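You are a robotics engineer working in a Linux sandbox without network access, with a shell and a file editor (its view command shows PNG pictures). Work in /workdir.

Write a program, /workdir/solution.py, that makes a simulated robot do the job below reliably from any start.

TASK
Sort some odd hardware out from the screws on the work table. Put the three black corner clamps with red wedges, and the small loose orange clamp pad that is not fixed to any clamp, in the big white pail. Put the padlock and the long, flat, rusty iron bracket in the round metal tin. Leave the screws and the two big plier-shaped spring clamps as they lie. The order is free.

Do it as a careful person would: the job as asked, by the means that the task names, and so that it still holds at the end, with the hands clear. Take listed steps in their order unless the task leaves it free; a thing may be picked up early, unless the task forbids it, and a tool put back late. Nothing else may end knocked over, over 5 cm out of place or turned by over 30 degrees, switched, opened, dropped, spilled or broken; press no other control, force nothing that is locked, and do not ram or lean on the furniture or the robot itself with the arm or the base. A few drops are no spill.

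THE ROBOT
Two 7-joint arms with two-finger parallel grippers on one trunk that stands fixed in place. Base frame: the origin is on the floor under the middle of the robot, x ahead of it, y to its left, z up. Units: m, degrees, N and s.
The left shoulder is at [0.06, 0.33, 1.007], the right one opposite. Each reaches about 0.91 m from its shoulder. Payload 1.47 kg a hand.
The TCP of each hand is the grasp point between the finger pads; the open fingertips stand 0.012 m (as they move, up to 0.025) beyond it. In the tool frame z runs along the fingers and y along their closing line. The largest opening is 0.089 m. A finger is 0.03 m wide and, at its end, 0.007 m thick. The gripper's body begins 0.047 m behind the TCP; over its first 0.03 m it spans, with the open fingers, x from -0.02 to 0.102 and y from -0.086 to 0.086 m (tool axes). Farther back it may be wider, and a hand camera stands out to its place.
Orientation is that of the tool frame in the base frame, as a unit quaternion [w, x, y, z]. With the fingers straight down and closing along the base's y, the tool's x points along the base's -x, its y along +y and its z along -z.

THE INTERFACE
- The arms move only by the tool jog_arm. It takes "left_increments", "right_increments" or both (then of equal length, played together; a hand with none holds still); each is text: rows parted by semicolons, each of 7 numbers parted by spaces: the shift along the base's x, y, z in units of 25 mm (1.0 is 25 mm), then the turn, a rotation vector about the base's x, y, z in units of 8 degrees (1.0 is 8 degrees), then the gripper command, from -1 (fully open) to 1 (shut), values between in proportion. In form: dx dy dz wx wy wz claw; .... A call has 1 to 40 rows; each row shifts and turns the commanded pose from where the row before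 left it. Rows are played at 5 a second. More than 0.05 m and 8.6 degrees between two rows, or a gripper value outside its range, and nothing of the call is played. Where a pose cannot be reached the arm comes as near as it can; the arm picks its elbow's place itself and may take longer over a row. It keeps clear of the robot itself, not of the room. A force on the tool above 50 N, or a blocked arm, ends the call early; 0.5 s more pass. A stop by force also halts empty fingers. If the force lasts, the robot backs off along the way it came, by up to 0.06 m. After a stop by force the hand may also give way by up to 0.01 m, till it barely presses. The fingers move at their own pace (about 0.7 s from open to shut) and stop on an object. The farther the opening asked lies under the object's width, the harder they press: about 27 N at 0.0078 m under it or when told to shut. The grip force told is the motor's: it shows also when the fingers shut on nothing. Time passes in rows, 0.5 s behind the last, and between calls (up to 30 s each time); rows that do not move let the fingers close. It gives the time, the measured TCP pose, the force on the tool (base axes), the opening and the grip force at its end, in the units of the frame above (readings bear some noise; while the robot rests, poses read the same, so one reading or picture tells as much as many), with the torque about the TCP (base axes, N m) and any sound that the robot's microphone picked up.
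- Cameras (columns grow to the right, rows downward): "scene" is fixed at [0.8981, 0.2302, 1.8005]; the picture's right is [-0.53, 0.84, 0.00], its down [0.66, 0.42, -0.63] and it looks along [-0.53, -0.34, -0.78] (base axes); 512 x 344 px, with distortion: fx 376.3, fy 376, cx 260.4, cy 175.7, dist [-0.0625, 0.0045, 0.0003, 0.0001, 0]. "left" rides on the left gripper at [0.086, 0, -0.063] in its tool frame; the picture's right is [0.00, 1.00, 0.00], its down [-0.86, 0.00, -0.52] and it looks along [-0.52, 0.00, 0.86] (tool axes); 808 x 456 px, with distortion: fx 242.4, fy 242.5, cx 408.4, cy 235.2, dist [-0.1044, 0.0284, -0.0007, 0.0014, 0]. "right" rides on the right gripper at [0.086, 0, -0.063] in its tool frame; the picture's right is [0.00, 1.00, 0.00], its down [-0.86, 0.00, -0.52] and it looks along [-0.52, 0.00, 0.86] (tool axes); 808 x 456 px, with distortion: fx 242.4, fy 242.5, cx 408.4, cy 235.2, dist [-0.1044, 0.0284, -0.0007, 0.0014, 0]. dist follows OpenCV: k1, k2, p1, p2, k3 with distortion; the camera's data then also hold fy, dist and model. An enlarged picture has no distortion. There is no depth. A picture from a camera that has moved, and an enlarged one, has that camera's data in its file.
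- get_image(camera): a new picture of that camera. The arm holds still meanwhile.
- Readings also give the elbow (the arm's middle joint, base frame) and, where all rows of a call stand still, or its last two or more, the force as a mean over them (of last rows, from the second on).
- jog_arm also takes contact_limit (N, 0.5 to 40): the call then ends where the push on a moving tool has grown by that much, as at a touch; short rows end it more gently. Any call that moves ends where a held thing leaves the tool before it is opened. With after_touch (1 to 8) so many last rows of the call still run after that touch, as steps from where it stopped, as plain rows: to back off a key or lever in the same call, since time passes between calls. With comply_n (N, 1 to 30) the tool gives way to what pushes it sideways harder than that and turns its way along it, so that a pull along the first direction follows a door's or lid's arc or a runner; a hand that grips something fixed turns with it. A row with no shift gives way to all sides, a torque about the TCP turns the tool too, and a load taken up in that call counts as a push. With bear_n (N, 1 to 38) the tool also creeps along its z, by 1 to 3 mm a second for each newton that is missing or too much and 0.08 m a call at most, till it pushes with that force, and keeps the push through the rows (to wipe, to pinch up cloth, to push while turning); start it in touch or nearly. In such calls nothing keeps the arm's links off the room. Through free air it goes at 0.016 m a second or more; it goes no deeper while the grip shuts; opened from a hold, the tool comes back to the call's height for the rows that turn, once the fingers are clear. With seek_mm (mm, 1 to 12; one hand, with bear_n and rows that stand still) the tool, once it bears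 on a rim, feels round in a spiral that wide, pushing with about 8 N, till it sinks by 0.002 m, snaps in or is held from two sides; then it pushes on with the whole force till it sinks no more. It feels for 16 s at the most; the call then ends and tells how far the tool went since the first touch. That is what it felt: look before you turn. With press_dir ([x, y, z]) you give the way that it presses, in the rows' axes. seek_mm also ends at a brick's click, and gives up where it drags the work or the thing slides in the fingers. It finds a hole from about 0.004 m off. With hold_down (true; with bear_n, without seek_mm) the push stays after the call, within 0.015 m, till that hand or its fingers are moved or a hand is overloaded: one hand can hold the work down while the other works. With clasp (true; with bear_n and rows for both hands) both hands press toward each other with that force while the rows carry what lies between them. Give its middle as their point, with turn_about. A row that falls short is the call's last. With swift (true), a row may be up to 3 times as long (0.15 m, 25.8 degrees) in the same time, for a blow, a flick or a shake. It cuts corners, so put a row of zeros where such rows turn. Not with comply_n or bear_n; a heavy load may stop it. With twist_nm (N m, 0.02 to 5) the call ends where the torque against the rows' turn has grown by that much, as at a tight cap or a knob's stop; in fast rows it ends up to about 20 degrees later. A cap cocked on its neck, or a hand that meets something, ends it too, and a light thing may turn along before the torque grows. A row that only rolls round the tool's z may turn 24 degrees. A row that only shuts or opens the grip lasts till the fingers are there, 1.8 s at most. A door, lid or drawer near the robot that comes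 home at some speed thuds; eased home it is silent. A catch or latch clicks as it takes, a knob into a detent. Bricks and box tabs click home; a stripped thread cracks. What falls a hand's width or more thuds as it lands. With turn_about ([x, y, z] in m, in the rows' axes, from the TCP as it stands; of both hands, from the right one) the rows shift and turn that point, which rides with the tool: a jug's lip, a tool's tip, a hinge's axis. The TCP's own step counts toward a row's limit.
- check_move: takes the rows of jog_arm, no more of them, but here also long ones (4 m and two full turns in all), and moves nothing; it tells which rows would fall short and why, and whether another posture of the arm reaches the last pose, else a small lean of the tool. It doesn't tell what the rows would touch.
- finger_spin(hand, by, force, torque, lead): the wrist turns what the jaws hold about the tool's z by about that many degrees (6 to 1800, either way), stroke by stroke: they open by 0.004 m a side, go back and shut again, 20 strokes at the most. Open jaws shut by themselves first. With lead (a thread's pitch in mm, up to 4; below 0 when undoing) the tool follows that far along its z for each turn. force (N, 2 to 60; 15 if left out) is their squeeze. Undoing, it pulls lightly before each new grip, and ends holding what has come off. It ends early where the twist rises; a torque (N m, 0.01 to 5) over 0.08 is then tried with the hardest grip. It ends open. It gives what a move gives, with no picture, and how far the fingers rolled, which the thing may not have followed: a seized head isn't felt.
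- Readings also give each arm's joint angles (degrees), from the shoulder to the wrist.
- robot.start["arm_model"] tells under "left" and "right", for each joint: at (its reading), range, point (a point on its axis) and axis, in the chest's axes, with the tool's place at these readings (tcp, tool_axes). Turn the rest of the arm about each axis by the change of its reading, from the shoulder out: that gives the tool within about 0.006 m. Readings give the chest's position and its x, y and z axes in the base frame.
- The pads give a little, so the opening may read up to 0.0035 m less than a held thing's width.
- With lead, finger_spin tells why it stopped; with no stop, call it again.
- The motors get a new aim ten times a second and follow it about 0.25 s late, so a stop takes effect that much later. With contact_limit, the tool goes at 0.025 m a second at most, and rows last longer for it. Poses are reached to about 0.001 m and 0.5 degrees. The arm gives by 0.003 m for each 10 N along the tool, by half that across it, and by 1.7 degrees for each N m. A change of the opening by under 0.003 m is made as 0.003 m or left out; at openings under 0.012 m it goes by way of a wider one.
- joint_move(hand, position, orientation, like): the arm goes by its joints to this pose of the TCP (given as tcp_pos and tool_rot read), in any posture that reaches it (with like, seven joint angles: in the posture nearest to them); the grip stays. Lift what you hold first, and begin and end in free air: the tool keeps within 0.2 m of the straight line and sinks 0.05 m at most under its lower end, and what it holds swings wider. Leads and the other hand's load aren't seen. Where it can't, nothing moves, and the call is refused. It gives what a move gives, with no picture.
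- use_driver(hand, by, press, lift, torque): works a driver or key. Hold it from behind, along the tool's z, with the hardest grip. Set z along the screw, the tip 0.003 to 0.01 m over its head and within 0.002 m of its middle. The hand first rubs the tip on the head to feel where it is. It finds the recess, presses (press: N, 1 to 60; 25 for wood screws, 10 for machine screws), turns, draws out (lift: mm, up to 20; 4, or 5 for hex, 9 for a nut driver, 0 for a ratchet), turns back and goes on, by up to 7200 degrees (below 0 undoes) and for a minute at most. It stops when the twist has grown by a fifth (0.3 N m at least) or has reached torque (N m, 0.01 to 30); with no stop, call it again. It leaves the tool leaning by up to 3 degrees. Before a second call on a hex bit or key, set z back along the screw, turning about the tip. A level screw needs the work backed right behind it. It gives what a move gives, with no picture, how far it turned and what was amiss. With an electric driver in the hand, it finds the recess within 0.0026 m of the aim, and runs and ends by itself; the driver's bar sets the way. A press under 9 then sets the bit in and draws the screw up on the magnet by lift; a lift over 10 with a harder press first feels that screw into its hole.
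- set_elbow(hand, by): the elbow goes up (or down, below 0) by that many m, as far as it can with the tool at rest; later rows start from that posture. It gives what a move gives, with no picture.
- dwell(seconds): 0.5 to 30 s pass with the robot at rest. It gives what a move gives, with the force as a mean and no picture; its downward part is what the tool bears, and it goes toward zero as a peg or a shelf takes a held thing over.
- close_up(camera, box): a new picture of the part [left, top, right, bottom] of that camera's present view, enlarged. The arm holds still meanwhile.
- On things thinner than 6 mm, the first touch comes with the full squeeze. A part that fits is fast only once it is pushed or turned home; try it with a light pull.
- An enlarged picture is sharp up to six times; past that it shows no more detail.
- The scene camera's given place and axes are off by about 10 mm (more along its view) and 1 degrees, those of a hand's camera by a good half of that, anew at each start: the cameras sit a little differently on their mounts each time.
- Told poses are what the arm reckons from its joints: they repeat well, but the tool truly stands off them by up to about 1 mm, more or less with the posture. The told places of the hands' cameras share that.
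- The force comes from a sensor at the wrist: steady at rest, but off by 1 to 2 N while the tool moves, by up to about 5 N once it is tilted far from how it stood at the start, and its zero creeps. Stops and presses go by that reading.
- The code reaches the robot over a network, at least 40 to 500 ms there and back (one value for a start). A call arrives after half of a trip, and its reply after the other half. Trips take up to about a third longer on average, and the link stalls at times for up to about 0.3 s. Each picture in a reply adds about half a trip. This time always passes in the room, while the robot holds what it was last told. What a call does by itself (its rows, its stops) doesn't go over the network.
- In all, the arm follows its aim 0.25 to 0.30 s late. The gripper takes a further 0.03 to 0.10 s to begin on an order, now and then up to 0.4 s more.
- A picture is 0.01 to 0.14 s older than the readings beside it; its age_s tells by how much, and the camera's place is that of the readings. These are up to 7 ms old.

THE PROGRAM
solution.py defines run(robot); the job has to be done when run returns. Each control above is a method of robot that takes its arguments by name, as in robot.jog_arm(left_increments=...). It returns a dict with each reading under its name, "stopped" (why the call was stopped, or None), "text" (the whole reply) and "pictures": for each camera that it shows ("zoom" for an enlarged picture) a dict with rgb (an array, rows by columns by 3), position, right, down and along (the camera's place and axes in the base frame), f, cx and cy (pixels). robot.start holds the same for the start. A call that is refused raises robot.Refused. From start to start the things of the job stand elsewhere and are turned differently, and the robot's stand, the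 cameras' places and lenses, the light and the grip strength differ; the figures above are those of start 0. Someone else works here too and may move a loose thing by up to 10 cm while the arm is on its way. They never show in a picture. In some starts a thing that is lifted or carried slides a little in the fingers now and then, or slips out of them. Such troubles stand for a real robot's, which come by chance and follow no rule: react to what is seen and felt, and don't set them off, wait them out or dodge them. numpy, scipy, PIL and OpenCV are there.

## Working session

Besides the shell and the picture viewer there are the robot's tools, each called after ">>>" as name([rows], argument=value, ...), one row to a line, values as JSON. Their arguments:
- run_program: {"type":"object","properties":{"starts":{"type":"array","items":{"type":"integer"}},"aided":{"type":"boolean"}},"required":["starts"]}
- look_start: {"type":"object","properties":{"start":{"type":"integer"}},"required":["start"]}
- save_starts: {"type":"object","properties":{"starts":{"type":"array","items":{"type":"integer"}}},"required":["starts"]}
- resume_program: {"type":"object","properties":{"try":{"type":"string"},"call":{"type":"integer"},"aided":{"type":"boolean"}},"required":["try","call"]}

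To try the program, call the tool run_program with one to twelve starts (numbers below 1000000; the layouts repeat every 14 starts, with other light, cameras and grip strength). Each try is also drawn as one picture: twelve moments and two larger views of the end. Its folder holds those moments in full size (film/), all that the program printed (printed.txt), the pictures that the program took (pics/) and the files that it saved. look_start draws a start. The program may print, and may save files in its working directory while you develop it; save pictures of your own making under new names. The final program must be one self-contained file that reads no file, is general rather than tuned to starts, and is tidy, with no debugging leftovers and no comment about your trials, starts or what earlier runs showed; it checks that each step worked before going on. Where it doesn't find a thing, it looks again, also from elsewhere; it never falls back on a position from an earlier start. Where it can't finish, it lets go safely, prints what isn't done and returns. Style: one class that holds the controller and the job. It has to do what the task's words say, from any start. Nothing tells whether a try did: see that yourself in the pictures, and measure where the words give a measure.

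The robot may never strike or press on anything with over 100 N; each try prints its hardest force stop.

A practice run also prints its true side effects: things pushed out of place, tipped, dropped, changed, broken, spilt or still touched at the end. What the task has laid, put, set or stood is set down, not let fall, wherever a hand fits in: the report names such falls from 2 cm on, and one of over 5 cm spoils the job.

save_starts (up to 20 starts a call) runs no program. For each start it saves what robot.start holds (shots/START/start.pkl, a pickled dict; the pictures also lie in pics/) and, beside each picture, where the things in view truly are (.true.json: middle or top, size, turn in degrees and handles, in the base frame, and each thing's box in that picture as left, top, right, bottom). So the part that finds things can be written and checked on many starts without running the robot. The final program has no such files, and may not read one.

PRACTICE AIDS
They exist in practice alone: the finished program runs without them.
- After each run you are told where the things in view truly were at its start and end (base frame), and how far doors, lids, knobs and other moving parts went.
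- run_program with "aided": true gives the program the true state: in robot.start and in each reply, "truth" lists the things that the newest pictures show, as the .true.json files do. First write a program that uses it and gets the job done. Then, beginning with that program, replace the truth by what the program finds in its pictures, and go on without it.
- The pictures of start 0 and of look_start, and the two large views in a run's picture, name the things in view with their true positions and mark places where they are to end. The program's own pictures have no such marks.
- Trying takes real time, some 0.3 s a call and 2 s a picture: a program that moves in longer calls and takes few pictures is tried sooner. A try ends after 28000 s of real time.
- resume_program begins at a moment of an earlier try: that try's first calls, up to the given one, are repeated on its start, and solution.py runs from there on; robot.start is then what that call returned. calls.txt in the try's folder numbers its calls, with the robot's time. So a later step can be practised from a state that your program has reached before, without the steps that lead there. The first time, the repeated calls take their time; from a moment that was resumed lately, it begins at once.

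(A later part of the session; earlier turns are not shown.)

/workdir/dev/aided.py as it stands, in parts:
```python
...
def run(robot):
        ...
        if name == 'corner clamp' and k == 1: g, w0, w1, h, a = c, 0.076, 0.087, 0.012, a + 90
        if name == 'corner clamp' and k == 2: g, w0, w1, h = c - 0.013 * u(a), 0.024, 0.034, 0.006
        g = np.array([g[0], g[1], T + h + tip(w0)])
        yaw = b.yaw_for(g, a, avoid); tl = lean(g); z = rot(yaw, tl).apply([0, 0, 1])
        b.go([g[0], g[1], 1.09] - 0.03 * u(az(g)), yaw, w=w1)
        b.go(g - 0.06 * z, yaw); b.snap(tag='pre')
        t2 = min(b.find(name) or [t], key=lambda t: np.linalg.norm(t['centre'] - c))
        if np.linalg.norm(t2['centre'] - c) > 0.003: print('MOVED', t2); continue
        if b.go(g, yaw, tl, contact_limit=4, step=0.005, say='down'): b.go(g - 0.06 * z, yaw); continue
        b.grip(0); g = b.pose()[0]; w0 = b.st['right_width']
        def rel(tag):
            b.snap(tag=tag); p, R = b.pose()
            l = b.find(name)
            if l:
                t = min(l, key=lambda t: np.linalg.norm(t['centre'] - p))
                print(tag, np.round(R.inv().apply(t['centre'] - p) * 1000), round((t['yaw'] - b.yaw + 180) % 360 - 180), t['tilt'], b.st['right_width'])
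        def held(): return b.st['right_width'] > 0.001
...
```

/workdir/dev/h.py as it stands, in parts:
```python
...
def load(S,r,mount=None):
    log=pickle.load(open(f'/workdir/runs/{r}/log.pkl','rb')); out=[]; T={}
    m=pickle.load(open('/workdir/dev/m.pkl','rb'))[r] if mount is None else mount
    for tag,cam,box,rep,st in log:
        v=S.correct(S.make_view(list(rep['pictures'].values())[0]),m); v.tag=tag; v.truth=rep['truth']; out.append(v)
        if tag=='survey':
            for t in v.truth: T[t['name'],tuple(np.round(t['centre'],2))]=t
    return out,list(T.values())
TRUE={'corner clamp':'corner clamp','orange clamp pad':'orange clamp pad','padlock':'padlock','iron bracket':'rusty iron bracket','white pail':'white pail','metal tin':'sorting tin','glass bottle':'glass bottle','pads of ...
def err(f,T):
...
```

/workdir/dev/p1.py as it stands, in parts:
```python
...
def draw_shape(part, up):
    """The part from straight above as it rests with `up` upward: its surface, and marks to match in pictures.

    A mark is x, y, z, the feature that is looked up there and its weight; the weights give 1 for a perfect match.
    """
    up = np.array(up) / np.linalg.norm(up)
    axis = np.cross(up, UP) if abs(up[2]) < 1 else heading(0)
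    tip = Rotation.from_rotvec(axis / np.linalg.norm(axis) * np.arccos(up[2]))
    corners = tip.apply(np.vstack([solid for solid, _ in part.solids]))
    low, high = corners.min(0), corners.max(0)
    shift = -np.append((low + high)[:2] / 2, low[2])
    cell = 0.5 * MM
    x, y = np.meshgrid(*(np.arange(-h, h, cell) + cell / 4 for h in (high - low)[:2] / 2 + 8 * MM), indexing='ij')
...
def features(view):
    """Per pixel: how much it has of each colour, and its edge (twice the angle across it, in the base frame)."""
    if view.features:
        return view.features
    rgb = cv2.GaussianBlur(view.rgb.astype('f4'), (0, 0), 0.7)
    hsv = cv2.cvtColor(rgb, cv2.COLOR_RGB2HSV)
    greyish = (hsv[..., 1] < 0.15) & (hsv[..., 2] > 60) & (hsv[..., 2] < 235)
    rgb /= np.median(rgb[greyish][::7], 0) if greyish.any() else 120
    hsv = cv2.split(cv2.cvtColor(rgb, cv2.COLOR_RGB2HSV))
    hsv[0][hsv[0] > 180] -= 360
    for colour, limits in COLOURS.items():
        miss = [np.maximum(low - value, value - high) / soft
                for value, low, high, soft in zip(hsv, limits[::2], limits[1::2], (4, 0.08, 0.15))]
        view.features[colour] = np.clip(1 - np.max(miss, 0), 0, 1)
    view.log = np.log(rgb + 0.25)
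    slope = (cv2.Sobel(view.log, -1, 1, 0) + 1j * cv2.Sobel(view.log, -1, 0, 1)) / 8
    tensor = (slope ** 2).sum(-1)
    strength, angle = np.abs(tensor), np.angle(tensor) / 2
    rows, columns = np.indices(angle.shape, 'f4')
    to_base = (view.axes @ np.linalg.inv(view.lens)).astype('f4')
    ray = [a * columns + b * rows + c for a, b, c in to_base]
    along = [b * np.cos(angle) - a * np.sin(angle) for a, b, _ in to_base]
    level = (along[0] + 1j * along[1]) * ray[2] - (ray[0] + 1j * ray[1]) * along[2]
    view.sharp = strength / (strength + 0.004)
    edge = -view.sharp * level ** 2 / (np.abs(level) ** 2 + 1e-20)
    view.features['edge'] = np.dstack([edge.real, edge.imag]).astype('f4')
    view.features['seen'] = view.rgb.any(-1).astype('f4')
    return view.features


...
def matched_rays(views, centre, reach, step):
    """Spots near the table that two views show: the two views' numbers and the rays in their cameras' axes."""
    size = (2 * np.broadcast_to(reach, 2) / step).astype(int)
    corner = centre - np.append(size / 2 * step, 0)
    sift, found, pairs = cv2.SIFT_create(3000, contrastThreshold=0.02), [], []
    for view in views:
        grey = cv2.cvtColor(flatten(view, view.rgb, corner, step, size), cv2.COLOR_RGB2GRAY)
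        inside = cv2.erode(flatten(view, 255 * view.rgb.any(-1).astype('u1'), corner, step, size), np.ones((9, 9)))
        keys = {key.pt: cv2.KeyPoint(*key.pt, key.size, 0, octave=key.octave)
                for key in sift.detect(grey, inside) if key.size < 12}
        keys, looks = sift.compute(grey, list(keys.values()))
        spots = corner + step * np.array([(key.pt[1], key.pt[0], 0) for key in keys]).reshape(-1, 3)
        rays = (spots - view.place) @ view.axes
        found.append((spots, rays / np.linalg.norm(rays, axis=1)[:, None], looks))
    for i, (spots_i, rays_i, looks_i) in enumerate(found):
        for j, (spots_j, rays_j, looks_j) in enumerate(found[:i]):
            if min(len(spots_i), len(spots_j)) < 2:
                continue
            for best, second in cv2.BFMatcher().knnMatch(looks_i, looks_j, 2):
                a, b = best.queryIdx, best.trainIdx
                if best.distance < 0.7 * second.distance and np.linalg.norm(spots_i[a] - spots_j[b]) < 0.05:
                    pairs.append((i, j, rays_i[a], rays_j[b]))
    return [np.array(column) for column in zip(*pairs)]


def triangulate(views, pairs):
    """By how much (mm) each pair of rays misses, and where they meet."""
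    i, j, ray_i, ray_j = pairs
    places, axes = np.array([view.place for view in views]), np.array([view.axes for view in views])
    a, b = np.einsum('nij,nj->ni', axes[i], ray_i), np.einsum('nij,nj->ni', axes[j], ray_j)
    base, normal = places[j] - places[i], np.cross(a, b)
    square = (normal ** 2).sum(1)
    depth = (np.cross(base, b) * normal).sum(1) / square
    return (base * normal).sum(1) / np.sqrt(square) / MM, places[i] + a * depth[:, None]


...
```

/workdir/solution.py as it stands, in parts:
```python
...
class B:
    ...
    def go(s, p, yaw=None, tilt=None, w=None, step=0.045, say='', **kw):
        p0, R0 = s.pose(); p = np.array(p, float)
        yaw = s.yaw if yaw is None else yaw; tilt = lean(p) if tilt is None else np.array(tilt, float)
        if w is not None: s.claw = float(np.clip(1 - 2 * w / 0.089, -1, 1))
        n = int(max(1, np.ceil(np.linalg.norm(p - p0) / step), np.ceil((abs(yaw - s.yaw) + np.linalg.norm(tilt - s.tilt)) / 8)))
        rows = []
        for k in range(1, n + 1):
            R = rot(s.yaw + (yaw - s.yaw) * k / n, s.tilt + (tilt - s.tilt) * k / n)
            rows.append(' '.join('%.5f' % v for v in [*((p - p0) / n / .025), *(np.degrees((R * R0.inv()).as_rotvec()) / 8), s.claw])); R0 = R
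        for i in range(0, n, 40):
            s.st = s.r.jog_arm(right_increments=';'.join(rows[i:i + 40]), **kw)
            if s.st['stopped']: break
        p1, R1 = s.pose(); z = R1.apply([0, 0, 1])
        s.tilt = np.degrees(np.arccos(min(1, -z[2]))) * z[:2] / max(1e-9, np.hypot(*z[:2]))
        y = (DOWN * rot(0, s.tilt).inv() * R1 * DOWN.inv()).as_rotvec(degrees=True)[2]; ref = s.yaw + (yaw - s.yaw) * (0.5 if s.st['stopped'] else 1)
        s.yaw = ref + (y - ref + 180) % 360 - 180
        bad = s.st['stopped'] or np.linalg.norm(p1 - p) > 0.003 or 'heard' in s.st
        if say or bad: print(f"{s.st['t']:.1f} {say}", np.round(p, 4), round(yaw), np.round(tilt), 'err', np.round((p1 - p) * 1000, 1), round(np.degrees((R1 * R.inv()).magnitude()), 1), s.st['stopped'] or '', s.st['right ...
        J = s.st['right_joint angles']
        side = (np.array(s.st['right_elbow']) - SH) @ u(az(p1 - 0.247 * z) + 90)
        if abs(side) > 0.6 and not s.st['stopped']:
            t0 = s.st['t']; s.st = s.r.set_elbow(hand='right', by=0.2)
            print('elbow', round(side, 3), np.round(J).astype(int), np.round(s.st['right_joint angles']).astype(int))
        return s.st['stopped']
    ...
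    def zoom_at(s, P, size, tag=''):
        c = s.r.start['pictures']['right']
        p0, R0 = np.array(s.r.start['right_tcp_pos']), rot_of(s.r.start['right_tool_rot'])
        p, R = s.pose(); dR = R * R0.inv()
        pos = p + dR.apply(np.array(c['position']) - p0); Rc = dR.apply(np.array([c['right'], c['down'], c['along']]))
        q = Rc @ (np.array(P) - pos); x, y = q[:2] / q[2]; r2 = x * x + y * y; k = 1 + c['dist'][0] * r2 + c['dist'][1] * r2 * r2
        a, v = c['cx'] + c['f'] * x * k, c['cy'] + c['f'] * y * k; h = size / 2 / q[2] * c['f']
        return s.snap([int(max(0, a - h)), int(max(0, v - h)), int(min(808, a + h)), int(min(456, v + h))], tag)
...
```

```bash
cd /workdir && cat > dev/sol.py <<'E'
"""Sort odd hardware from the work table into a pail and a tin, with the right arm and its hand camera.

The table is surveyed from several sides, which also gives the camera's true mount and the table's height.  Each
thing is then found by matching its shape in three close views, which also show by stereo what lies around it.
The grip that leaves the fingers most room is taken, and the thing is lowered into its container as far as the
hand goes.  Lengths are in metres and angles in degrees, except in the shapes of the things (mm).
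"""
from itertools import product
from types import SimpleNamespace

import cv2
import numpy as np
from scipy import ndimage
from scipy.optimize import least_squares
from scipy.spatial import ConvexHull, cKDTree
from scipy.spatial.transform import Rotation

MM = 0.001
UP = np.array([0.0, 0.0, 1.0])


def heading(angle):
    """The level unit vector at this angle from the base's x."""
    return np.array([np.cos(np.radians(angle)), np.sin(np.radians(angle)), 0.0])


def bearing(vector):
    return np.degrees(np.arctan2(vector[1], vector[0]))


def wrapped(angle):
    return (angle + 180) % 360 - 180


def about_z(angle):
    return Rotation.from_euler('z', angle, degrees=True)


def apart(a, b):
    """The level distance of two places."""
    return np.hypot(a[0] - b[0], a[1] - b[1])


# ---------------------------------------------------------------- the things

# Hue, saturation and brightness (1 is the grey of the table), each from and to.
COLOURS = {
    'red': (-4, 11, 0.45, 1.0, 0.45, 3.0),
    'orange': (23, 32.5, 0.58, 1.0, 0.75, 3.0),
    'yellow': (49, 65, 0.28, 1.0, 0.7, 3.0),
    'rust': (10, 30, 0.17, 0.40, 0.25, 0.72),
    'black': (-180, 180, 0.0, 0.16, 0.0, 0.55),
    'glass': (47, 72, 0.15, 0.30, 0.5, 1.3),
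}


def prism(outline, low, high, colour=None):
    return np.array([(x, y, z) for x, y in outline for z in (low, high)], float) * MM, colour


def block(x0, x1, y0, y1, low, high, colour=None):
    return prism([(x0, y0), (x1, y0), (x1, y1), (x0, y1)], low, high, colour)


def disc(x, y, radius, low, high, colour=None):
    return prism([(x, y) + radius * heading(a)[:2] for a in range(0, 360, 15)], low, high, colour)


def arc(y, inner, outer, span, low, high):
    return [prism([(0, y) + r * heading(b)[:2] for r in (inner, outer) for b in (a, a + 10.5)], low, high)
            for a in range(0, span, 10)]


def pair(outline, low, high, colour):
    return [prism([(x, side * y) for x, y in outline], low, high, colour) for side in (1, -1)]


# solids: convex pieces.  rests: the directions that may point up.  sure: the least score of a true match.
# grips: a point that the fingertips have to reach down to, the closing line, and the width there.
CLAMP = SimpleNamespace(
    name='corner clamp', sure=0.36, colour='black',
    solids=[*pair([(38.5, 0), (38.5, 3.5), (17.5, 26), (15, 26), (11.5, 21), (30.5, 0)], 0, 32, 'black'),
            prism([(30.5, 0), (12, 18), (6, 18), (6, -18), (12, -18)], 6, 30, 'red'),
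            block(-3.5, 6, -8.5, 8.5, 6, 39, 'red'), block(-38, 24, -12.5, 12.5, 0, 5, 'black'),
            block(-38, -33.5, -12.5, 12.5, 0, 27, 'black'), block(-33.5, -5, 7, 12.5, 0, 24, 'black'),
            block(-33.5, -3.5, -6, 6, 12, 20)],
    rests=[(0, 0, 1), (0, 0, -1), (0.25, 1, 0), (0.25, -1, 0), (-1, 0.93, 0), (-1, -0.93, 0), (1, 0, 0)],
    grips=[((15, 0, 19), (0, 1, 0), 52), ((-18, 0, 11), (0, 1, 0), 24), ((0, 0, 16), (1, 0, 0), 76.5),
           ((14, 0, 17), (0, 0, 1), 34)])
PAD = SimpleNamespace(
    name='loose clamp pad', sure=0.5, colour='orange',
    solids=[prism([(-9, -6), (9, -6), (9, -2.5), (3, 6), (-3, 6), (-9, -2.5)], 0, 14, 'orange')],
    rests=[(0, 0, 1), (0, 1, 0), (0, -1, 0), (-0.82, -0.58, 0)],
    grips=[((0, 0, 4), (0, 1, 0), 12), ((0, -2, 4), (1, 0, 0), 18), ((0, 0, 7), (0, 0, 1), 14)])
FIXED_PADS = SimpleNamespace(
    name='jaws of a spring clamp', sure=0.33, rests=[(0, 0, 1)],
    solids=[*pair([(-10, 0), (10, 0), (9, 3), (3, 8.5), (-3, 8.5), (-9, 3)], 0, 21, 'orange'),
            *pair([(-3, 8), (5, 7), (22, 24), (14, 29)], 0, 18, 'black')])
PADLOCK = SimpleNamespace(
    name='padlock', sure=0.42, colour='yellow',
    solids=[block(-18.5, 18.5, -29, 3.5, 0, 15), disc(8, -20, 4, 10, 16.5, 'yellow'),
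            block(-13, -8.3, 3.5, 16, 6, 9), block(8.3, 13, 3.5, 16, 6, 9), *arc(16, 8.3, 13, 180, 6, 9)],
    rests=[(0, 0, 1), (0, 0, -1), (1, 0, 0), (0, 1, 0)],
    grips=[((0, -9, 6), (1, 0, 0), 38), ((0, -9, 8), (0, 0, 1), 17)])
BRACKET = SimpleNamespace(
    name='iron bracket', sure=0.55, colour='rust',
    solids=[block(-55.5, 55.5, -10, 6, 0, 2, 'rust'), block(-55.5, -52.5, -10, 10, 0, 12, 'rust')],
    rests=[(0, 0, 1), (-0.09, 0, -1), (0, 1, 0), (-0.037, -1, 0)],
    grips=[((-54, 0, 5), (1, 0, 0), 3), ((-50, 0, 4), (0, 1, 0), 20), ((-35, -2, 1), (0, 0, 1), 2)])
# wall: its radius.  room: what the hand keeps from the rim.  spread: how far the fingers open to let go.
PAIL = SimpleNamespace(name='white pail', sure=0.22, solids=arc(0, 70.5, 75, 360, 0, 200), rests=[(0, 0, 1)],
                       wall=0.073, height=0.200, room=0.010, spread=0.024)
TIN = SimpleNamespace(name='metal tin', sure=0.28, solids=arc(0, 43.5, 45.5, 360, 0, 57), rests=[(0, 0, 1)],
                      wall=0.0445, height=0.057, room=0.0005, spread=0.008)
BOTTLE = SimpleNamespace(name='glass bottle', sure=0.12, rests=[(0, 0, 1)], wall=0.035, height=0.255,
                         solids=[disc(0, 0, 30, 0, 40, 'glass'), disc(0, 0, 24, 0, 110, 'glass')])

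# The padlock goes in before the bracket, which leans across the tin.
JOB = [(PAD, PAIL, 1), (PADLOCK, TIN, 1), (BRACKET, TIN, 1), (CLAMP, PAIL, 3)]


def draw_shape(part, up):
    """The part from straight above as it rests with `up` upward: its surface, and marks to match in pictures.

    A mark is x, y, z, the feature looked up there and its weight; the weights give 1 for a perfect match.
    """
    up = np.array(up) / np.linalg.norm(up)
    axis = np.cross(up, UP) if abs(up[2]) < 1 else heading(0)
    tip = Rotation.from_rotvec(axis / np.linalg.norm(axis) * np.arccos(up[2]))
    corners = tip.apply(np.vstack([solid for solid, _ in part.solids]))
    low, high = corners.min(0), corners.max(0)
    shift = -np.append((low + high)[:2] / 2, low[2])
    cell = 0.5 * MM
    x, y = np.meshgrid(*(np.arange(-h, h, cell) + cell / 4 for h in (high - low)[:2] / 2 + 8 * MM), indexing='ij')
    height, paint = np.zeros(x.shape), np.zeros(x.shape, int)
    paints = ['table', None, *COLOURS]
    for solid, colour in part.solids:
        top, bottom = np.full(x.shape, np.inf), np.full(x.shape, -np.inf)
        for a, b, c, d in ConvexHull(tip.apply(solid) + shift).equations:
            level = -(a * x + b * y + d) / (c if abs(c) > 1e-6 else 1e-9)
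            top, bottom = (np.minimum(top, level), bottom) if c > -1e-6 else (top, np.maximum(bottom, level))
        shown = (top >= bottom) & (top > height)
        height[shown], paint[shown] = top[shown], paints.index(colour)
    crest = ndimage.maximum_filter(height, 3)
    edge = crest - ndimage.minimum_filter(height, 3) > 4 * MM
    edge |= ndimage.maximum_filter(paint, 3) != ndimage.minimum_filter(paint, 3)
    layers = [height / (10 * MM)] + [1.0 * (paint == p) for p in np.unique(paint)]
    slopes = [ndimage.gaussian_filter(a, 1.5, (1, 0)) + 1j * ndimage.gaussian_filter(a, 1.5, (0, 1)) for a in layers]
    across = np.exp(1j * np.angle(sum(slope ** 2 for slope in slopes)))
    chance = np.random.default_rng(0)

    def marks_of(where, count, levels, feature, weights):
        cells = chance.permutation(np.flatnonzero(where))[:count]
        weights = np.broadcast_to(weights, x.shape) / len(cells)
        return [(x.flat[k], y.flat[k], round(levels.flat[k] / (2 * MM)) * 2 * MM, feature, weights.flat[k])
                for k in cells]

    areas = {colour: paint == paints.index(colour) for colour in COLOURS}
    areas = {colour: area for colour, area in areas.items() if ndimage.binary_erosion(area, iterations=2).any()}
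    marks = marks_of(edge, 200, crest, 'edge', across.conj() * (0.6 if areas else 1.0))
    for colour, area in areas.items():
        gap, nearest = ndimage.distance_transform_edt(~area, cell, return_indices=True)
        around = (gap > 3 * MM) & (gap < 7 * MM)
        marks += marks_of(ndimage.binary_erosion(area, iterations=2), 30, height, colour, 0.4 / len(areas))
        marks += marks_of(around, 30, np.maximum(height, height[tuple(nearest)]), colour, -0.4 / len(areas))
    surface = np.stack([x, y, height], -1)[::3, ::3].reshape(-1, 3)
    return SimpleNamespace(part=part, tip=tip, shift=shift, marks=marks, surface=surface[surface[:, 2] > 0],
                           radius=np.hypot(x, y).max())


def in_base(fit, points):
    """Points of a part, given in its own frame, where they are when it lies as `fit` says."""
    return fit.place + about_z(fit.yaw).apply(fit.shape.tip.apply(points) + fit.shape.shift)


def surface_of(fit):
    return fit.place + about_z(fit.yaw).apply(fit.shape.surface)


def wall_of(stand):
    """Points on the wall of an upright round thing."""
    part = stand.shape.part
    ring = np.array([part.wall * heading(a) for a in range(0, 360, 6)])
    return np.vstack([stand.place + ring + z * UP for z in np.arange(part.height, 0, -0.025)])


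# ---------------------------------------------------------------- pictures

def make_view(picture, mount):
    """An enlarged (distortion-free) picture with its camera."""
    axes = Rotation.from_matrix(np.array([picture[key] for key in ('right', 'down', 'along')]).T).as_matrix()
    lens = np.array([[picture['f'], 0, picture['cx']], [0, picture.get('fy', picture['f']), picture['cy']], [0, 0, 1]])
    view = SimpleNamespace(rgb=picture['rgb'], lens=lens, told=(np.array(picture['position']), axes))
    correct(view, mount)
    describe(view)
    return view


def correct(view, mount):
    """Apply the error of the camera's mount: a shift and a rotation vector in its own axes."""
    place, axes = view.told
    view.place, view.axes = place + axes @ mount[:3], axes @ Rotation.from_rotvec(mount[3:]).as_matrix()


def describe(view):
    """Per pixel: how much it has of each colour, and its edge (twice the angle across it, in the base frame)."""
    rgb = cv2.GaussianBlur(view.rgb.astype('f4'), (0, 0), 0.7)
    _, saturation, value = cv2.split(cv2.cvtColor(rgb, cv2.COLOR_RGB2HSV))
    greyish = (saturation < 0.15) & (value > 60) & (value < 235)
    rgb /= np.median(rgb[greyish][::7], 0) if greyish.any() else 120
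    hue, saturation, value = cv2.split(cv2.cvtColor(rgb, cv2.COLOR_RGB2HSV))
    view.features = {'seen': view.rgb.any(-1).astype('f4')}
    for colour, limits in COLOURS.items():
        misses = [np.maximum(low - shown, shown - high) / soft for shown, low, high, soft
                  in zip((wrapped(hue), saturation, value), limits[::2], limits[1::2], (4, 0.08, 0.15))]
        view.features[colour] = np.clip(1 - np.max(misses, 0), 0, 1)
    log = np.log(rgb + 0.25)
    view.detail = log - cv2.GaussianBlur(log, (0, 0), 4)
    tensor = (((cv2.Sobel(log, -1, 1, 0) + 1j * cv2.Sobel(log, -1, 0, 1)) / 8) ** 2).sum(-1)
    strength, angle = np.abs(tensor), np.angle(tensor) / 2
    rows, columns = np.indices(angle.shape, 'f4')
    to_base = (view.axes @ np.linalg.inv(view.lens)).astype('f4')
    ray = [a * columns + b * rows + c for a, b, c in to_base]
    along = [b * np.cos(angle) - a * np.sin(angle) for a, b, _ in to_base]
    level = (along[0] + 1j * along[1]) * ray[2] - (ray[0] + 1j * ray[1]) * along[2]
    view.sharp = strength / (strength + 0.004)
    edge = -view.sharp * level ** 2 / (np.abs(level) ** 2 + 1e-20)
    view.features['edge'] = np.dstack([edge.real, edge.imag]).astype('f4')


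def homography(view, corner, step):
    """From column and row of a level grid (rows along x, columns along y, from `corner`) to the picture."""
    return view.lens @ view.axes.T @ np.array([[0, step, 0], [step, 0, 0], corner - view.place]).T


def warp(image, matrix, size):
    return cv2.warpPerspective(image, matrix, (int(size[1]), int(size[0])),
                               flags=cv2.INTER_LINEAR | cv2.WARP_INVERSE_MAP)


def match(views, shape, centre, reach, step, yaws, count=1):
    """The best distinct fits of a shape to all views within `reach` of `centre`: score, place and yaw of each."""
    size, border = 2 * np.ceil(np.broadcast_to(reach, 2) / step).astype(int) + 1, int(shape.radius / step) + 1
    corner = centre - np.append(size // 2 + border, 0) * step
    layers = {}

    def layer(level, feature):
        if (level, feature) not in layers:
            total = sum(warp(view.features[feature], homography(view, corner + level * UP, step), size + 2 * border)
                        for view in views)
            if feature != 'seen':
                total = cv2.GaussianBlur(total, (0, 0), 0.7)
                total = total.view('c8')[..., 0] if feature == 'edge' else total
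                total = total / np.maximum(layer(level, 'seen'), min(2, len(views)))
            layers[level, feature] = total
        return layers[level, feature]

    scores = np.zeros((len(yaws), *size), 'f4')
    spots = np.array([mark[:3] for mark in shape.marks])
    for score, yaw in zip(scores, yaws):
        cells = np.rint(about_z(yaw).apply(spots)[:, :2] / step).astype(int) + border
        turn = np.exp(-2j * np.radians(yaw))
        for (i, j), (_, _, level, feature, weight) in zip(cells.tolist(), shape.marks):
            window = layer(level, feature)[i:i + size[0], j:j + size[1]]
            score += (window * complex(weight * turn)).real if feature == 'edge' else window * float(weight)
    best, fits, near = scores.max(0), [], int(0.6 * shape.radius / step)
    for _ in range(count):
        i, j = np.unravel_index(best.argmax(), best.shape)
        fits.append(SimpleNamespace(shape=shape, score=float(best[i, j]), yaw=float(yaws[scores[:, i, j].argmax()]),
                                    place=corner + np.array([i + border, j + border, 0]) * step))
        best[max(0, i - near):i + near + 1, max(0, j - near):j + near + 1] = -1
    return fits


def refine(views, fit, reach=0.003):
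    return match(views, fit.shape, fit.place, reach, 0.5 * MM, fit.yaw + np.arange(-6.0, 7.0))[0]


def distinct(fits, slack=0.0):
    """Best first, those fits that no other fit at about the same place beats by more than `slack`."""
    kept = []
    for fit in sorted(fits, key=lambda fit: -fit.score):
        if not any(apart(fit.place, other.place) < 0.8 * other.shape.radius and other.score >= fit.score + slack
                   for other in kept):
            kept.append(fit)
    return kept


def matched_rays(views, centre, reach, step):
    """Spots near the table that two views show: the two views' numbers and the rays in their cameras' axes."""
    size = (2 * np.broadcast_to(reach, 2) / step).astype(int)
    corner = centre - np.append(size / 2 * step, 0)
    sift, found, pairs = cv2.SIFT_create(3000, contrastThreshold=0.02), [], []
    for view in views:
        matrix = homography(view, corner, step)
        grey = cv2.cvtColor(warp(view.rgb, matrix, size), cv2.COLOR_RGB2GRAY)
        inside = cv2.erode(warp(view.features['seen'], matrix, size).astype('u1'), np.ones((9, 9)))
        upright = {key.pt: cv2.KeyPoint(*key.pt, key.size, 0, octave=key.octave)
                   for key in sift.detect(grey, inside) if key.size < 12}
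        keys, looks = sift.compute(grey, list(upright.values()))
        spots = corner + step * np.array([(key.pt[1], key.pt[0], 0) for key in keys]).reshape(-1, 3)
        rays = (spots - view.place) @ view.axes
        found.append((spots, rays / np.linalg.norm(rays, axis=1)[:, None], looks))
    for i, (spots_i, rays_i, looks_i) in enumerate(found):
        for j, (spots_j, rays_j, looks_j) in enumerate(found[:i]):
            if min(len(spots_i), len(spots_j)) < 2:
                continue
            for best, second in cv2.BFMatcher().knnMatch(looks_i, looks_j, 2):
                a, b = best.queryIdx, best.trainIdx
                if best.distance < 0.7 * second.distance and apart(spots_i[a], spots_j[b]) < 0.05:
                    pairs.append((i, j, rays_i[a], rays_j[b]))
    return [np.array(column) for column in zip(*pairs)]


def triangulate(views, pairs):
    """By how much each pair of rays misses, and where they meet."""
    i, j, ray_i, ray_j = pairs
    places, axes = np.array([view.place for view in views]), np.array([view.axes for view in views])
    a, b = np.einsum('nij,nj->ni', axes[i], ray_i), np.einsum('nij,nj->ni', axes[j], ray_j)
    base, normal = places[j] - places[i], np.cross(a, b)
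    square = (normal ** 2).sum(1)
    depth = (np.cross(base, b) * normal).sum(1) / square
    return (base * normal).sum(1) / np.sqrt(square), places[i] + a * depth[:, None]


def adjust(views, pairs, mounts, spread):
    """Correct the views so that the paired rays meet.  `mounts` turns the unknowns into one mount for each view."""
    def residuals(unknowns, scale):
        for view, mount in zip(views, mounts(unknowns * spread)):
            correct(view, mount)
        misses = triangulate(views, pairs)[0] / scale
        return np.r_[0.4 * np.sign(misses) * np.sqrt(np.log1p(misses ** 2)), unknowns]

    unknowns = np.zeros(len(spread))
    for scale in (5 * MM, 1.5 * MM, 0.5 * MM):
        unknowns = least_squares(residuals, unknowns, args=(scale,)).x
    residuals(unknowns, MM)
    return unknowns * spread


def table_level(views, pairs):
    """The height at which most of the paired rays meet."""
    misses, points = triangulate(views, pairs)
    heights = points[np.abs(misses) < 0.7 * MM, 2]
    return heights[np.exp(-((heights[:, None] - heights) / (1.5 * MM)) ** 2).sum(1).argmax()]


def raised_points(views, table):
    """Points above the table, by stereo along the edges in the last view."""
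    *others, main = views
    levels, costs = table + np.arange(-4, 64, 1.5) * MM, []
    for level in levels:
        back = np.linalg.inv(homography(main, level * UP, 1.0))
        seen = [warp(view.detail, homography(view, level * UP, 1.0) @ back, main.rgb.shape) for view in others]
        misses = sum(np.minimum(np.abs(main.detail - image) @ np.ones(3, 'f4'), 0.36) for image in seen)
        costs.append(cv2.GaussianBlur(misses, (0, 0), 2.5)[::2, ::2])
    costs = np.array(costs)
    best = costs.argmin(0)
    rival = np.where(np.abs(np.arange(len(levels))[:, None, None] - best) > 3, costs, np.inf).min(0)
    rows, columns = np.nonzero((costs.min(0) < 0.8 * rival) & (main.sharp[::2, ::2] > 0.15)
                               & (levels[best] > table + 4 * MM))
    rays = np.stack([2 * columns, 2 * rows, np.ones(len(rows))], -1) @ (main.axes @ np.linalg.inv(main.lens)).T
    points = main.place + rays * ((levels[best[rows, columns]] - main.place[2]) / rays[:, 2])[:, None]
    points = points[cKDTree(points).query_ball_point(points, 3 * MM, return_length=True) >= 8]
    return points


def thinned(points, cell=2 * MM):
    return points[np.unique(np.floor(points / cell), axis=0, return_index=True)[1]]


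# ---------------------------------------------------------------- the hand and the arm
# A pose is x, y, z of the TCP, the yaw, and the lean of the fingers toward x and y.

SHOULDER = np.array([0.06, -0.33, 1.007])
FINGERS_DOWN = Rotation.from_quat([0, 1, 0, 0])
CAMERA_ON_HAND = np.array([0.086, 0.0, -0.063])
FULL_OPENING = 0.089
WRIST_LIMIT = 155


def turn_of(pose):
    return Rotation.from_rotvec([pose[5], -pose[4], 0], degrees=True) * about_z(pose[3]) * FINGERS_DOWN


def pose_of(place, turn, near_yaw):
    fingers = turn.apply(UP)
    lean = np.degrees(np.arccos(min(1.0, -fingers[2]))) * heading(bearing(fingers))[:2]
    level = Rotation.from_rotvec([lean[1], -lean[0], 0], degrees=True).inv() * turn
    return np.r_[place, near_yaw + wrapped(bearing(-level.apply(heading(0))) - near_yaw), lean]


def moved(pose, shift):
    return pose + np.append(shift, np.zeros(3))


def drawn_back(pose, by):
    return moved(pose, -by * turn_of(pose).apply(UP))


def azimuth(place):
    return bearing(place[:2] - SHOULDER[:2])


def wrist_angle(pose):
    """About what the last joint reads in this pose."""
    return azimuth(pose) - pose[3] - 180


def within_reach(pose):
    """The pose, leaning outward as much more as the arm's length asks."""
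    for extra in range(50):
        leaning = np.r_[pose[:4], pose[4:] + extra * heading(azimuth(pose))[:2]]
        fingers = turn_of(leaning).apply(UP)
        wrist = pose[:3] - 0.247 * fingers - SHOULDER
        if np.hypot(wrist @ fingers, np.linalg.norm(np.cross(wrist, fingers)) - 0.076) < 0.635:
            break
    return leaning


def steps_between(start, goal, step):
    count = max(np.linalg.norm((goal - start)[:3]) / step, (abs(goal[3] - start[3]) + apart(goal[4:], start[4:])) / 8)
    return list(np.linspace(start, goal, int(count) + 2)[1:])


def fingertip(opening):
    """How far the fingertips stand beyond the TCP; they swing on links."""
    return np.sqrt(0.055 ** 2 - (opening / 2 - 0.009) ** 2) - 0.030


def hand_boxes(opening, closing_to=None):
    """The hand in its own frame as columns: x from and to, y from and to, and the z of the lower end."""
    inner, outer = (opening if closing_to is None else closing_to) / 2, opening / 2
    tip, back = fingertip(2 * inner), fingertip(opening)
    finger = [(-0.015, 0.015, inner, outer + 0.007, tip), (-0.009, 0.009, outer, outer + 0.013, back - 0.009),
              (-0.009, 0.009, outer, outer + 0.018, back - 0.034), (-0.015, 0.015, outer, outer + 0.030, back - 0.043),
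              (-0.019, 0.019, outer, outer + 0.041, back - 0.050), (-0.019, 0.019, 0, outer + 0.052, back - 0.059)]
    body = [(-0.037, 0.037, -0.051, 0.051, -0.047), (-0.055, 0.0, -0.02, 0.02, -0.080),
            (0.0, 0.11, -0.025, 0.025, -0.060), (-0.065, 0.065, -0.065, 0.065, -0.140)]
    return np.array(finger + [(x0, x1, -y1, -y0, z) for x0, x1, y0, y1, z in finger] + body)


def gaps(points, pose, boxes):
    """How far each point is from the columns in this pose; negative within."""
    x, y, z = ((points - pose[:3]) @ turn_of(pose).as_matrix()).T[..., None]
    x0, x1, y0, y1, end = boxes.T
    return np.maximum(np.maximum(np.maximum(x0 - x, x - x1), np.maximum(y0 - y, y - y1)), z - end).min(1)


# ---------------------------------------------------------------- the job

class Sorter:
    # The part of the table in front of the arm, at the height that is assumed until it has been measured.
    WORK_MIDDLE, WORK_REACH = np.array([0.60, -0.09, 0.80]), (0.28, 0.38)
    # Survey viewpoints: the camera's place, the wrist's angle and the outward lean.
    SURVEY = [((0.42, -0.14, 1.27), -140, 0), ((0.52, 0.10, 1.30), -60, 0), ((0.46, 0.00, 1.29), 0, 35),
              ((0.68, -0.12, 1.20), 0, 0), ((0.54, -0.26, 1.22), 10, 35), ((0.58, -0.34, 1.25), 80, 0),
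              ((0.42, -0.26, 1.22), 140, 0)]
    ABOVE_ALL = 0.29  # height over the table at which the hand passes everything
    HOVER = 0.06
    ATTEMPTS = 8

    def __init__(self, robot):
        self.robot = robot
        self.state = robot.start
        self.opening = FULL_OPENING
        self.mount = np.zeros(6)
        self.table = self.WORK_MIDDLE[2]
        self.shapes = {part.name: [draw_shape(part, up) for up in part.rests]
                       for part in (CLAMP, PAD, FIXED_PADS, PADLOCK, BRACKET, PAIL, TIN, BOTTLE)}
        self.overview = []  # the views of the last survey
        self.stands = {}  # where the pail, the tin and the bottle stand
        self.leads = {}  # for each kind of part, the places worth a close look
        self.inland = self.WORK_MIDDLE  # a place well within the table's edges
        self.shown = {}  # how much of each part's colour its container showed last
        self.failed = []  # grasps that came to nothing
        self.grasp = None  # the grasp at hand, from the fingers' descent until they let go

    # ------------------------------------------------------------ moving

    def pose(self):
        place, (w, x, y, z) = np.array(self.state['right_tcp_pos']), self.state['right_tool_rot']
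        return pose_of(place, Rotation.from_quat([x, y, z, w]),
                       azimuth(place) - 180 - self.state['right_joint angles'][6])

    def move(self, *goals, step=0.045, rest=0, **guard):
        """Go through the poses.  Unless it is guarded by touch, a move that does not arrive raises RuntimeError."""
        path = [self.pose()]
        for goal in goals:
            path += steps_between(path[-1], goal, step)
        path += [path[-1]] * rest
        claw = np.clip(1 - 2 * self.opening / FULL_OPENING, -1, 1)
        rows = [' '.join('%.5f' % value for value in (*(b - a)[:3] / 0.025,
                                                       *(turn_of(b) * turn_of(a).inv()).as_rotvec(degrees=True) / 8, claw))
                for a, b in zip(path, path[1:])]
        for first in range(0, len(rows), 40):
            self.state = self.robot.jog_arm(right_increments=';'.join(rows[first:first + 40]), **guard)
            if self.state['stopped']:
                break
        miss = np.abs(self.pose() - path[-1])
        if not guard and (self.state['stopped'] or miss[:3].max() > 0.006 or miss[3:].max() > 4):
            raise RuntimeError(self.state['stopped'] or 'the arm fell short')

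    def set_fingers(self, opening):
        self.opening = opening
        self.move(self.pose())

    def holds(self):
        return self.opening == 0 and self.state['right_width'] > 0.001

    def walls(self):
        return np.vstack([wall_of(stand) for stand in self.stands.values()] or [np.zeros((1, 3))])

    def travel(self, *goals, **how):
        """Go through the poses, higher wherever the hand or its load would come near a tall thing."""
        boxes, walls = hand_boxes(self.state['right_width']), self.walls()
        if self.grasp:
            low, high = self.grasp.load.min(0), self.grasp.load.max(0)
            boxes = np.vstack([boxes, [low[0], high[0], low[1], high[1], high[2]]])
        path = [self.pose()]
        for goal in goals:
            path += steps_between(path[-1], goal, 0.03)
        path = np.array(path)
        for pose in path[1:]:
            while gaps(walls, within_reach(pose), boxes).min() < 0.02:
                pose[2] += 0.01
        if path[-1, 2] > path[0, 2]:
            path[:, 2] = np.maximum.accumulate(path[:, 2])
        path[:, 2] = ndimage.maximum_filter(path[:, 2], 3, mode='nearest')
        self.move(*map(within_reach, path), **how)

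    def rise(self):
        pose = self.pose()
        if pose[2] < self.table + self.ABOVE_ALL - 0.01:
            self.move(within_reach(np.r_[pose[:2], self.table + self.ABOVE_ALL, pose[3:]]))

    def tidy_elbow(self):
        """Keep the elbow over the arm: swung aside, it leads the shoulder to the end of its range."""
        aside = (self.state['right_elbow'] - SHOULDER) @ heading(azimuth(drawn_back(self.pose(), 0.247)) + 90)
        if abs(aside) > 0.06:
            self.state = self.robot.set_elbow(hand='right', by=0.2)

    def untwist(self):
        """If the shoulder has turned over, go back to the usual posture, high above the table."""
        if abs(self.state['right_joint angles'][0] - azimuth(self.pose())) > 100:
            home = np.array([0.45, -0.2, self.table + 0.42, -162, 0, 0])
            self.move(within_reach(np.r_[self.pose()[:2], home[2], self.pose()[3:]]), home, contact_limit=10)
            x, y, z, w = turn_of(home).as_quat().tolist()
            self.state = self.robot.joint_move(hand='right', position=home[:3].tolist(), orientation=[w, x, y, z],
                                               like=[18, -8, 0, 80, 0, 108, 0])

    def park_left_arm(self):
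        shift = np.array([0.25, 0.48, 1.30]) - self.state['left_tcp_pos']
        count = max(14, int(np.linalg.norm(shift) / 0.04) + 1)
        row = '%.4f %.4f %.4f 0 0 %.4f -1' % (*shift / count / 0.025, 90 / count / 8)
        self.state = self.robot.jog_arm(left_increments=';'.join([row] * count))

    # ------------------------------------------------------------ looking

    def picture(self, target=None, size=None):
        """An enlarged picture of so much around the target, or else of all that the fingers leave free."""
        box = [170, 0, 646, 268]
        if target is not None:
            camera, pose = self.robot.start['pictures']['right'], self.pose()
            x, y, z = turn_of(pose).inv().apply(target - pose[:3]) - CAMERA_ON_HAND
            depth = 0.86 * z - 0.52 * x
            ray = np.array([y, -0.86 * x - 0.52 * z]) / depth
            middle = (camera['cx'], camera['cy']) + camera['f'] * ray * (1 + camera['dist'][0] * ray @ ray)
            half = camera['f'] * size / 2 / depth
            limit = camera['rgb'].shape[1::-1]
            box = [int(edge) for edge in (*np.clip(middle - half, 0, limit), *np.clip(middle + half, 0, limit))]
        return make_view(self.robot.close_up(camera='right', box=box)['pictures']['zoom'], self.mount)

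    def look_from(self, place, yaw, lean, target=None, size=None):
        """Bring the camera to a place high above the table and take a picture there."""
        self.rise()
        pose = np.r_[place, yaw, lean[:2]]
        for _ in range(2):
            pose = within_reach(np.r_[place - turn_of(pose).apply(CAMERA_ON_HAND), yaw, lean[:2]])
        self.travel(pose, rest=2) if self.stands else self.move(pose, rest=2)
        view = self.picture(target, size)
        self.tidy_elbow()
        return view

    def look_down(self, target, size, aside=(0, 0, 0), height=0.38):
        return self.look_from(np.r_[target[:2], self.table + height] + aside, azimuth(target) - 180,
                              15 * heading(azimuth(target)), target, size)

    def inspect(self, centre):
        """Three close views of a place on the table, the last from straight above, brought into agreement."""
        views = [self.look_down(centre + 0.01 * UP, 0.2, reach * heading(azimuth(centre) + side))
                 for reach, side in ((0.1, 120), (0.1, -120), (0.0, 0))]
        pairs = matched_rays(views, centre + 0.01 * UP, 0.12, 0.6 * MM)
        if pairs:
            adjust(views, pairs, lambda turns: self.mount + np.c_[np.zeros((3, 3)), turns.reshape(3, 3)],
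                   np.full(9, 0.0005))
        return views

    def survey(self, shift=(0, 0, 0)):
        """Look over the whole work area; measure the camera's mount, the table, and where the tall things stand."""
        views = [self.look_from(np.add(place, shift), azimuth(np.add(place, shift)) - 180 - wrist,
                                lean * heading(azimuth(place))) for place, wrist, lean in self.SURVEY]
        middle = np.r_[self.WORK_MIDDLE[:2], self.table]
        if not self.overview:
            pairs = matched_rays(views, middle, self.WORK_REACH, MM)
            if not pairs:
                raise RuntimeError('the table is not to be seen')
            self.mount = adjust(views, pairs, lambda mount: [mount] * len(views), np.repeat([0.005, 0.008], 3))
            self.table = middle[2] = table_level(views, pairs)
        self.overview, self.leads = views, {}
        for part in (PAIL, TIN, BOTTLE):
            fit = match(views, self.shapes[part.name][0], middle, self.WORK_REACH, 2 * MM, [0])[0]
            if fit.score >= part.sure:
                self.stands[part.name] = fit

    def search(self, views, part, container, centre, reach, step, least):
        """Where the views show such a part outside its container, in any way that it can rest."""
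        turns = np.arange(0, 360, 6 if part is BRACKET else 10)
        fits = [fit for shape in self.shapes[part.name] for yaws in np.split(turns, 2)
                for fit in match(views, shape, centre, reach, step, yaws, 4)
                if fit.score >= least and apart(fit.place, self.stands[container.name].place) > container.wall]
        if part is PAD:
            jaws = match(views, self.shapes[FIXED_PADS.name][0], centre, np.add(reach, 0.015), step, turns, 2)
            fits = [fit for fit in fits if not any(
                jaw.score > FIXED_PADS.sure and apart(fit.place, in_base(jaw, np.zeros(3))) < 0.016 for jaw in jaws)]
        return fits

    def leads_for(self, part, container):
        if part.name not in self.leads:
            fits = self.search(self.overview, part, container, np.r_[self.WORK_MIDDLE[:2], self.table],
                               self.WORK_REACH, 2 * MM, 0.65 * part.sure)
            self.leads[part.name] = [fit.place for fit in distinct(fits)[:4]]
        return self.leads[part.name]

    def misses_on(self, fit):
        return sum(grasp.fit.shape is fit.shape and apart(grasp.fit.place, fit.place) < 0.005
                   and abs(wrapped(grasp.fit.yaw - fit.yaw)) < 15 for grasp in self.failed if grasp.missed)

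    def locate(self, part, container):
        """Follow the leads until close views show such parts.  Gives their fits and the views, or None."""
        leads = self.leads_for(part, container)
        for _ in range(6):
            if not leads:
                break
            group = [lead for lead in leads if apart(lead, leads[0]) < 0.11 and part is CLAMP] or leads[:1]
            centre = np.mean(group, 0)
            views = self.inspect(centre)
            rough = self.search(views, part, container, centre, 0.075, 1.5 * MM, 0.7 * part.sure)
            fits = [fit for fit in (refine(views, fit) for fit in distinct(rough, 0.1)) if fit.score >= part.sure]
            for fit in fits:
                fit.score -= 0.04 * self.misses_on(fit)
            fits = distinct(fits)
            leads[:] = [fit.place for fit in fits] + [lead for lead in leads if apart(lead, centre) > 0.07]
            if any(apart(fit.place, centre) < (0.06 if len(fits) > 1 else 0.03) for fit in fits):
                return fits, views
        return None

    def check_stand(self, container):
        """See from above it where the container stands now; if it is not there, look from higher up."""
        stand = self.stands[container.name]
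        rim = stand.place + container.height * UP
        fit = match([self.picture(rim, 4 * container.wall)], stand.shape, stand.place, 0.03, MM, [0])[0]
        if fit.score < 0.8 * container.sure:
            views = [self.look_down(rim, 0.4, side * heading(azimuth(rim) + 90), 0.48) for side in (0.05, -0.05)]
            fit = match(views, stand.shape, stand.place, 0.13, 1.5 * MM, [0])[0]
            if fit.score < container.sure:
                raise RuntimeError('the %s is not where it stood' % container.name)
        self.stands[container.name] = fit

    def arrived_in(self, part, container):
        """Whether a look into the container shows more of the part's colour than before."""
        place = self.stands[container.name].place + 0.015 * UP
        view = self.look_down(place, 2.5 * container.wall)
        reach = int(0.85 * container.wall / MM)
        shown = warp(view.features[part.colour], homography(view, place - np.array([reach, reach, 0]) * MM, MM),
                     (2 * reach + 1, 2 * reach + 1))
        area = shown[np.hypot(*np.indices(shown.shape) - reach) < reach].sum()
        before, self.shown[part.name] = self.shown.get(part.name, 0), area
        return area > before + 15

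    # ------------------------------------------------------------ picking up

    def grasps_on(self, fit, clutter):
        """The ways to grip one part, each with a cost for what lies in the fingers' way and for a poorer hold."""
        own, walls = surface_of(fit), self.walls()
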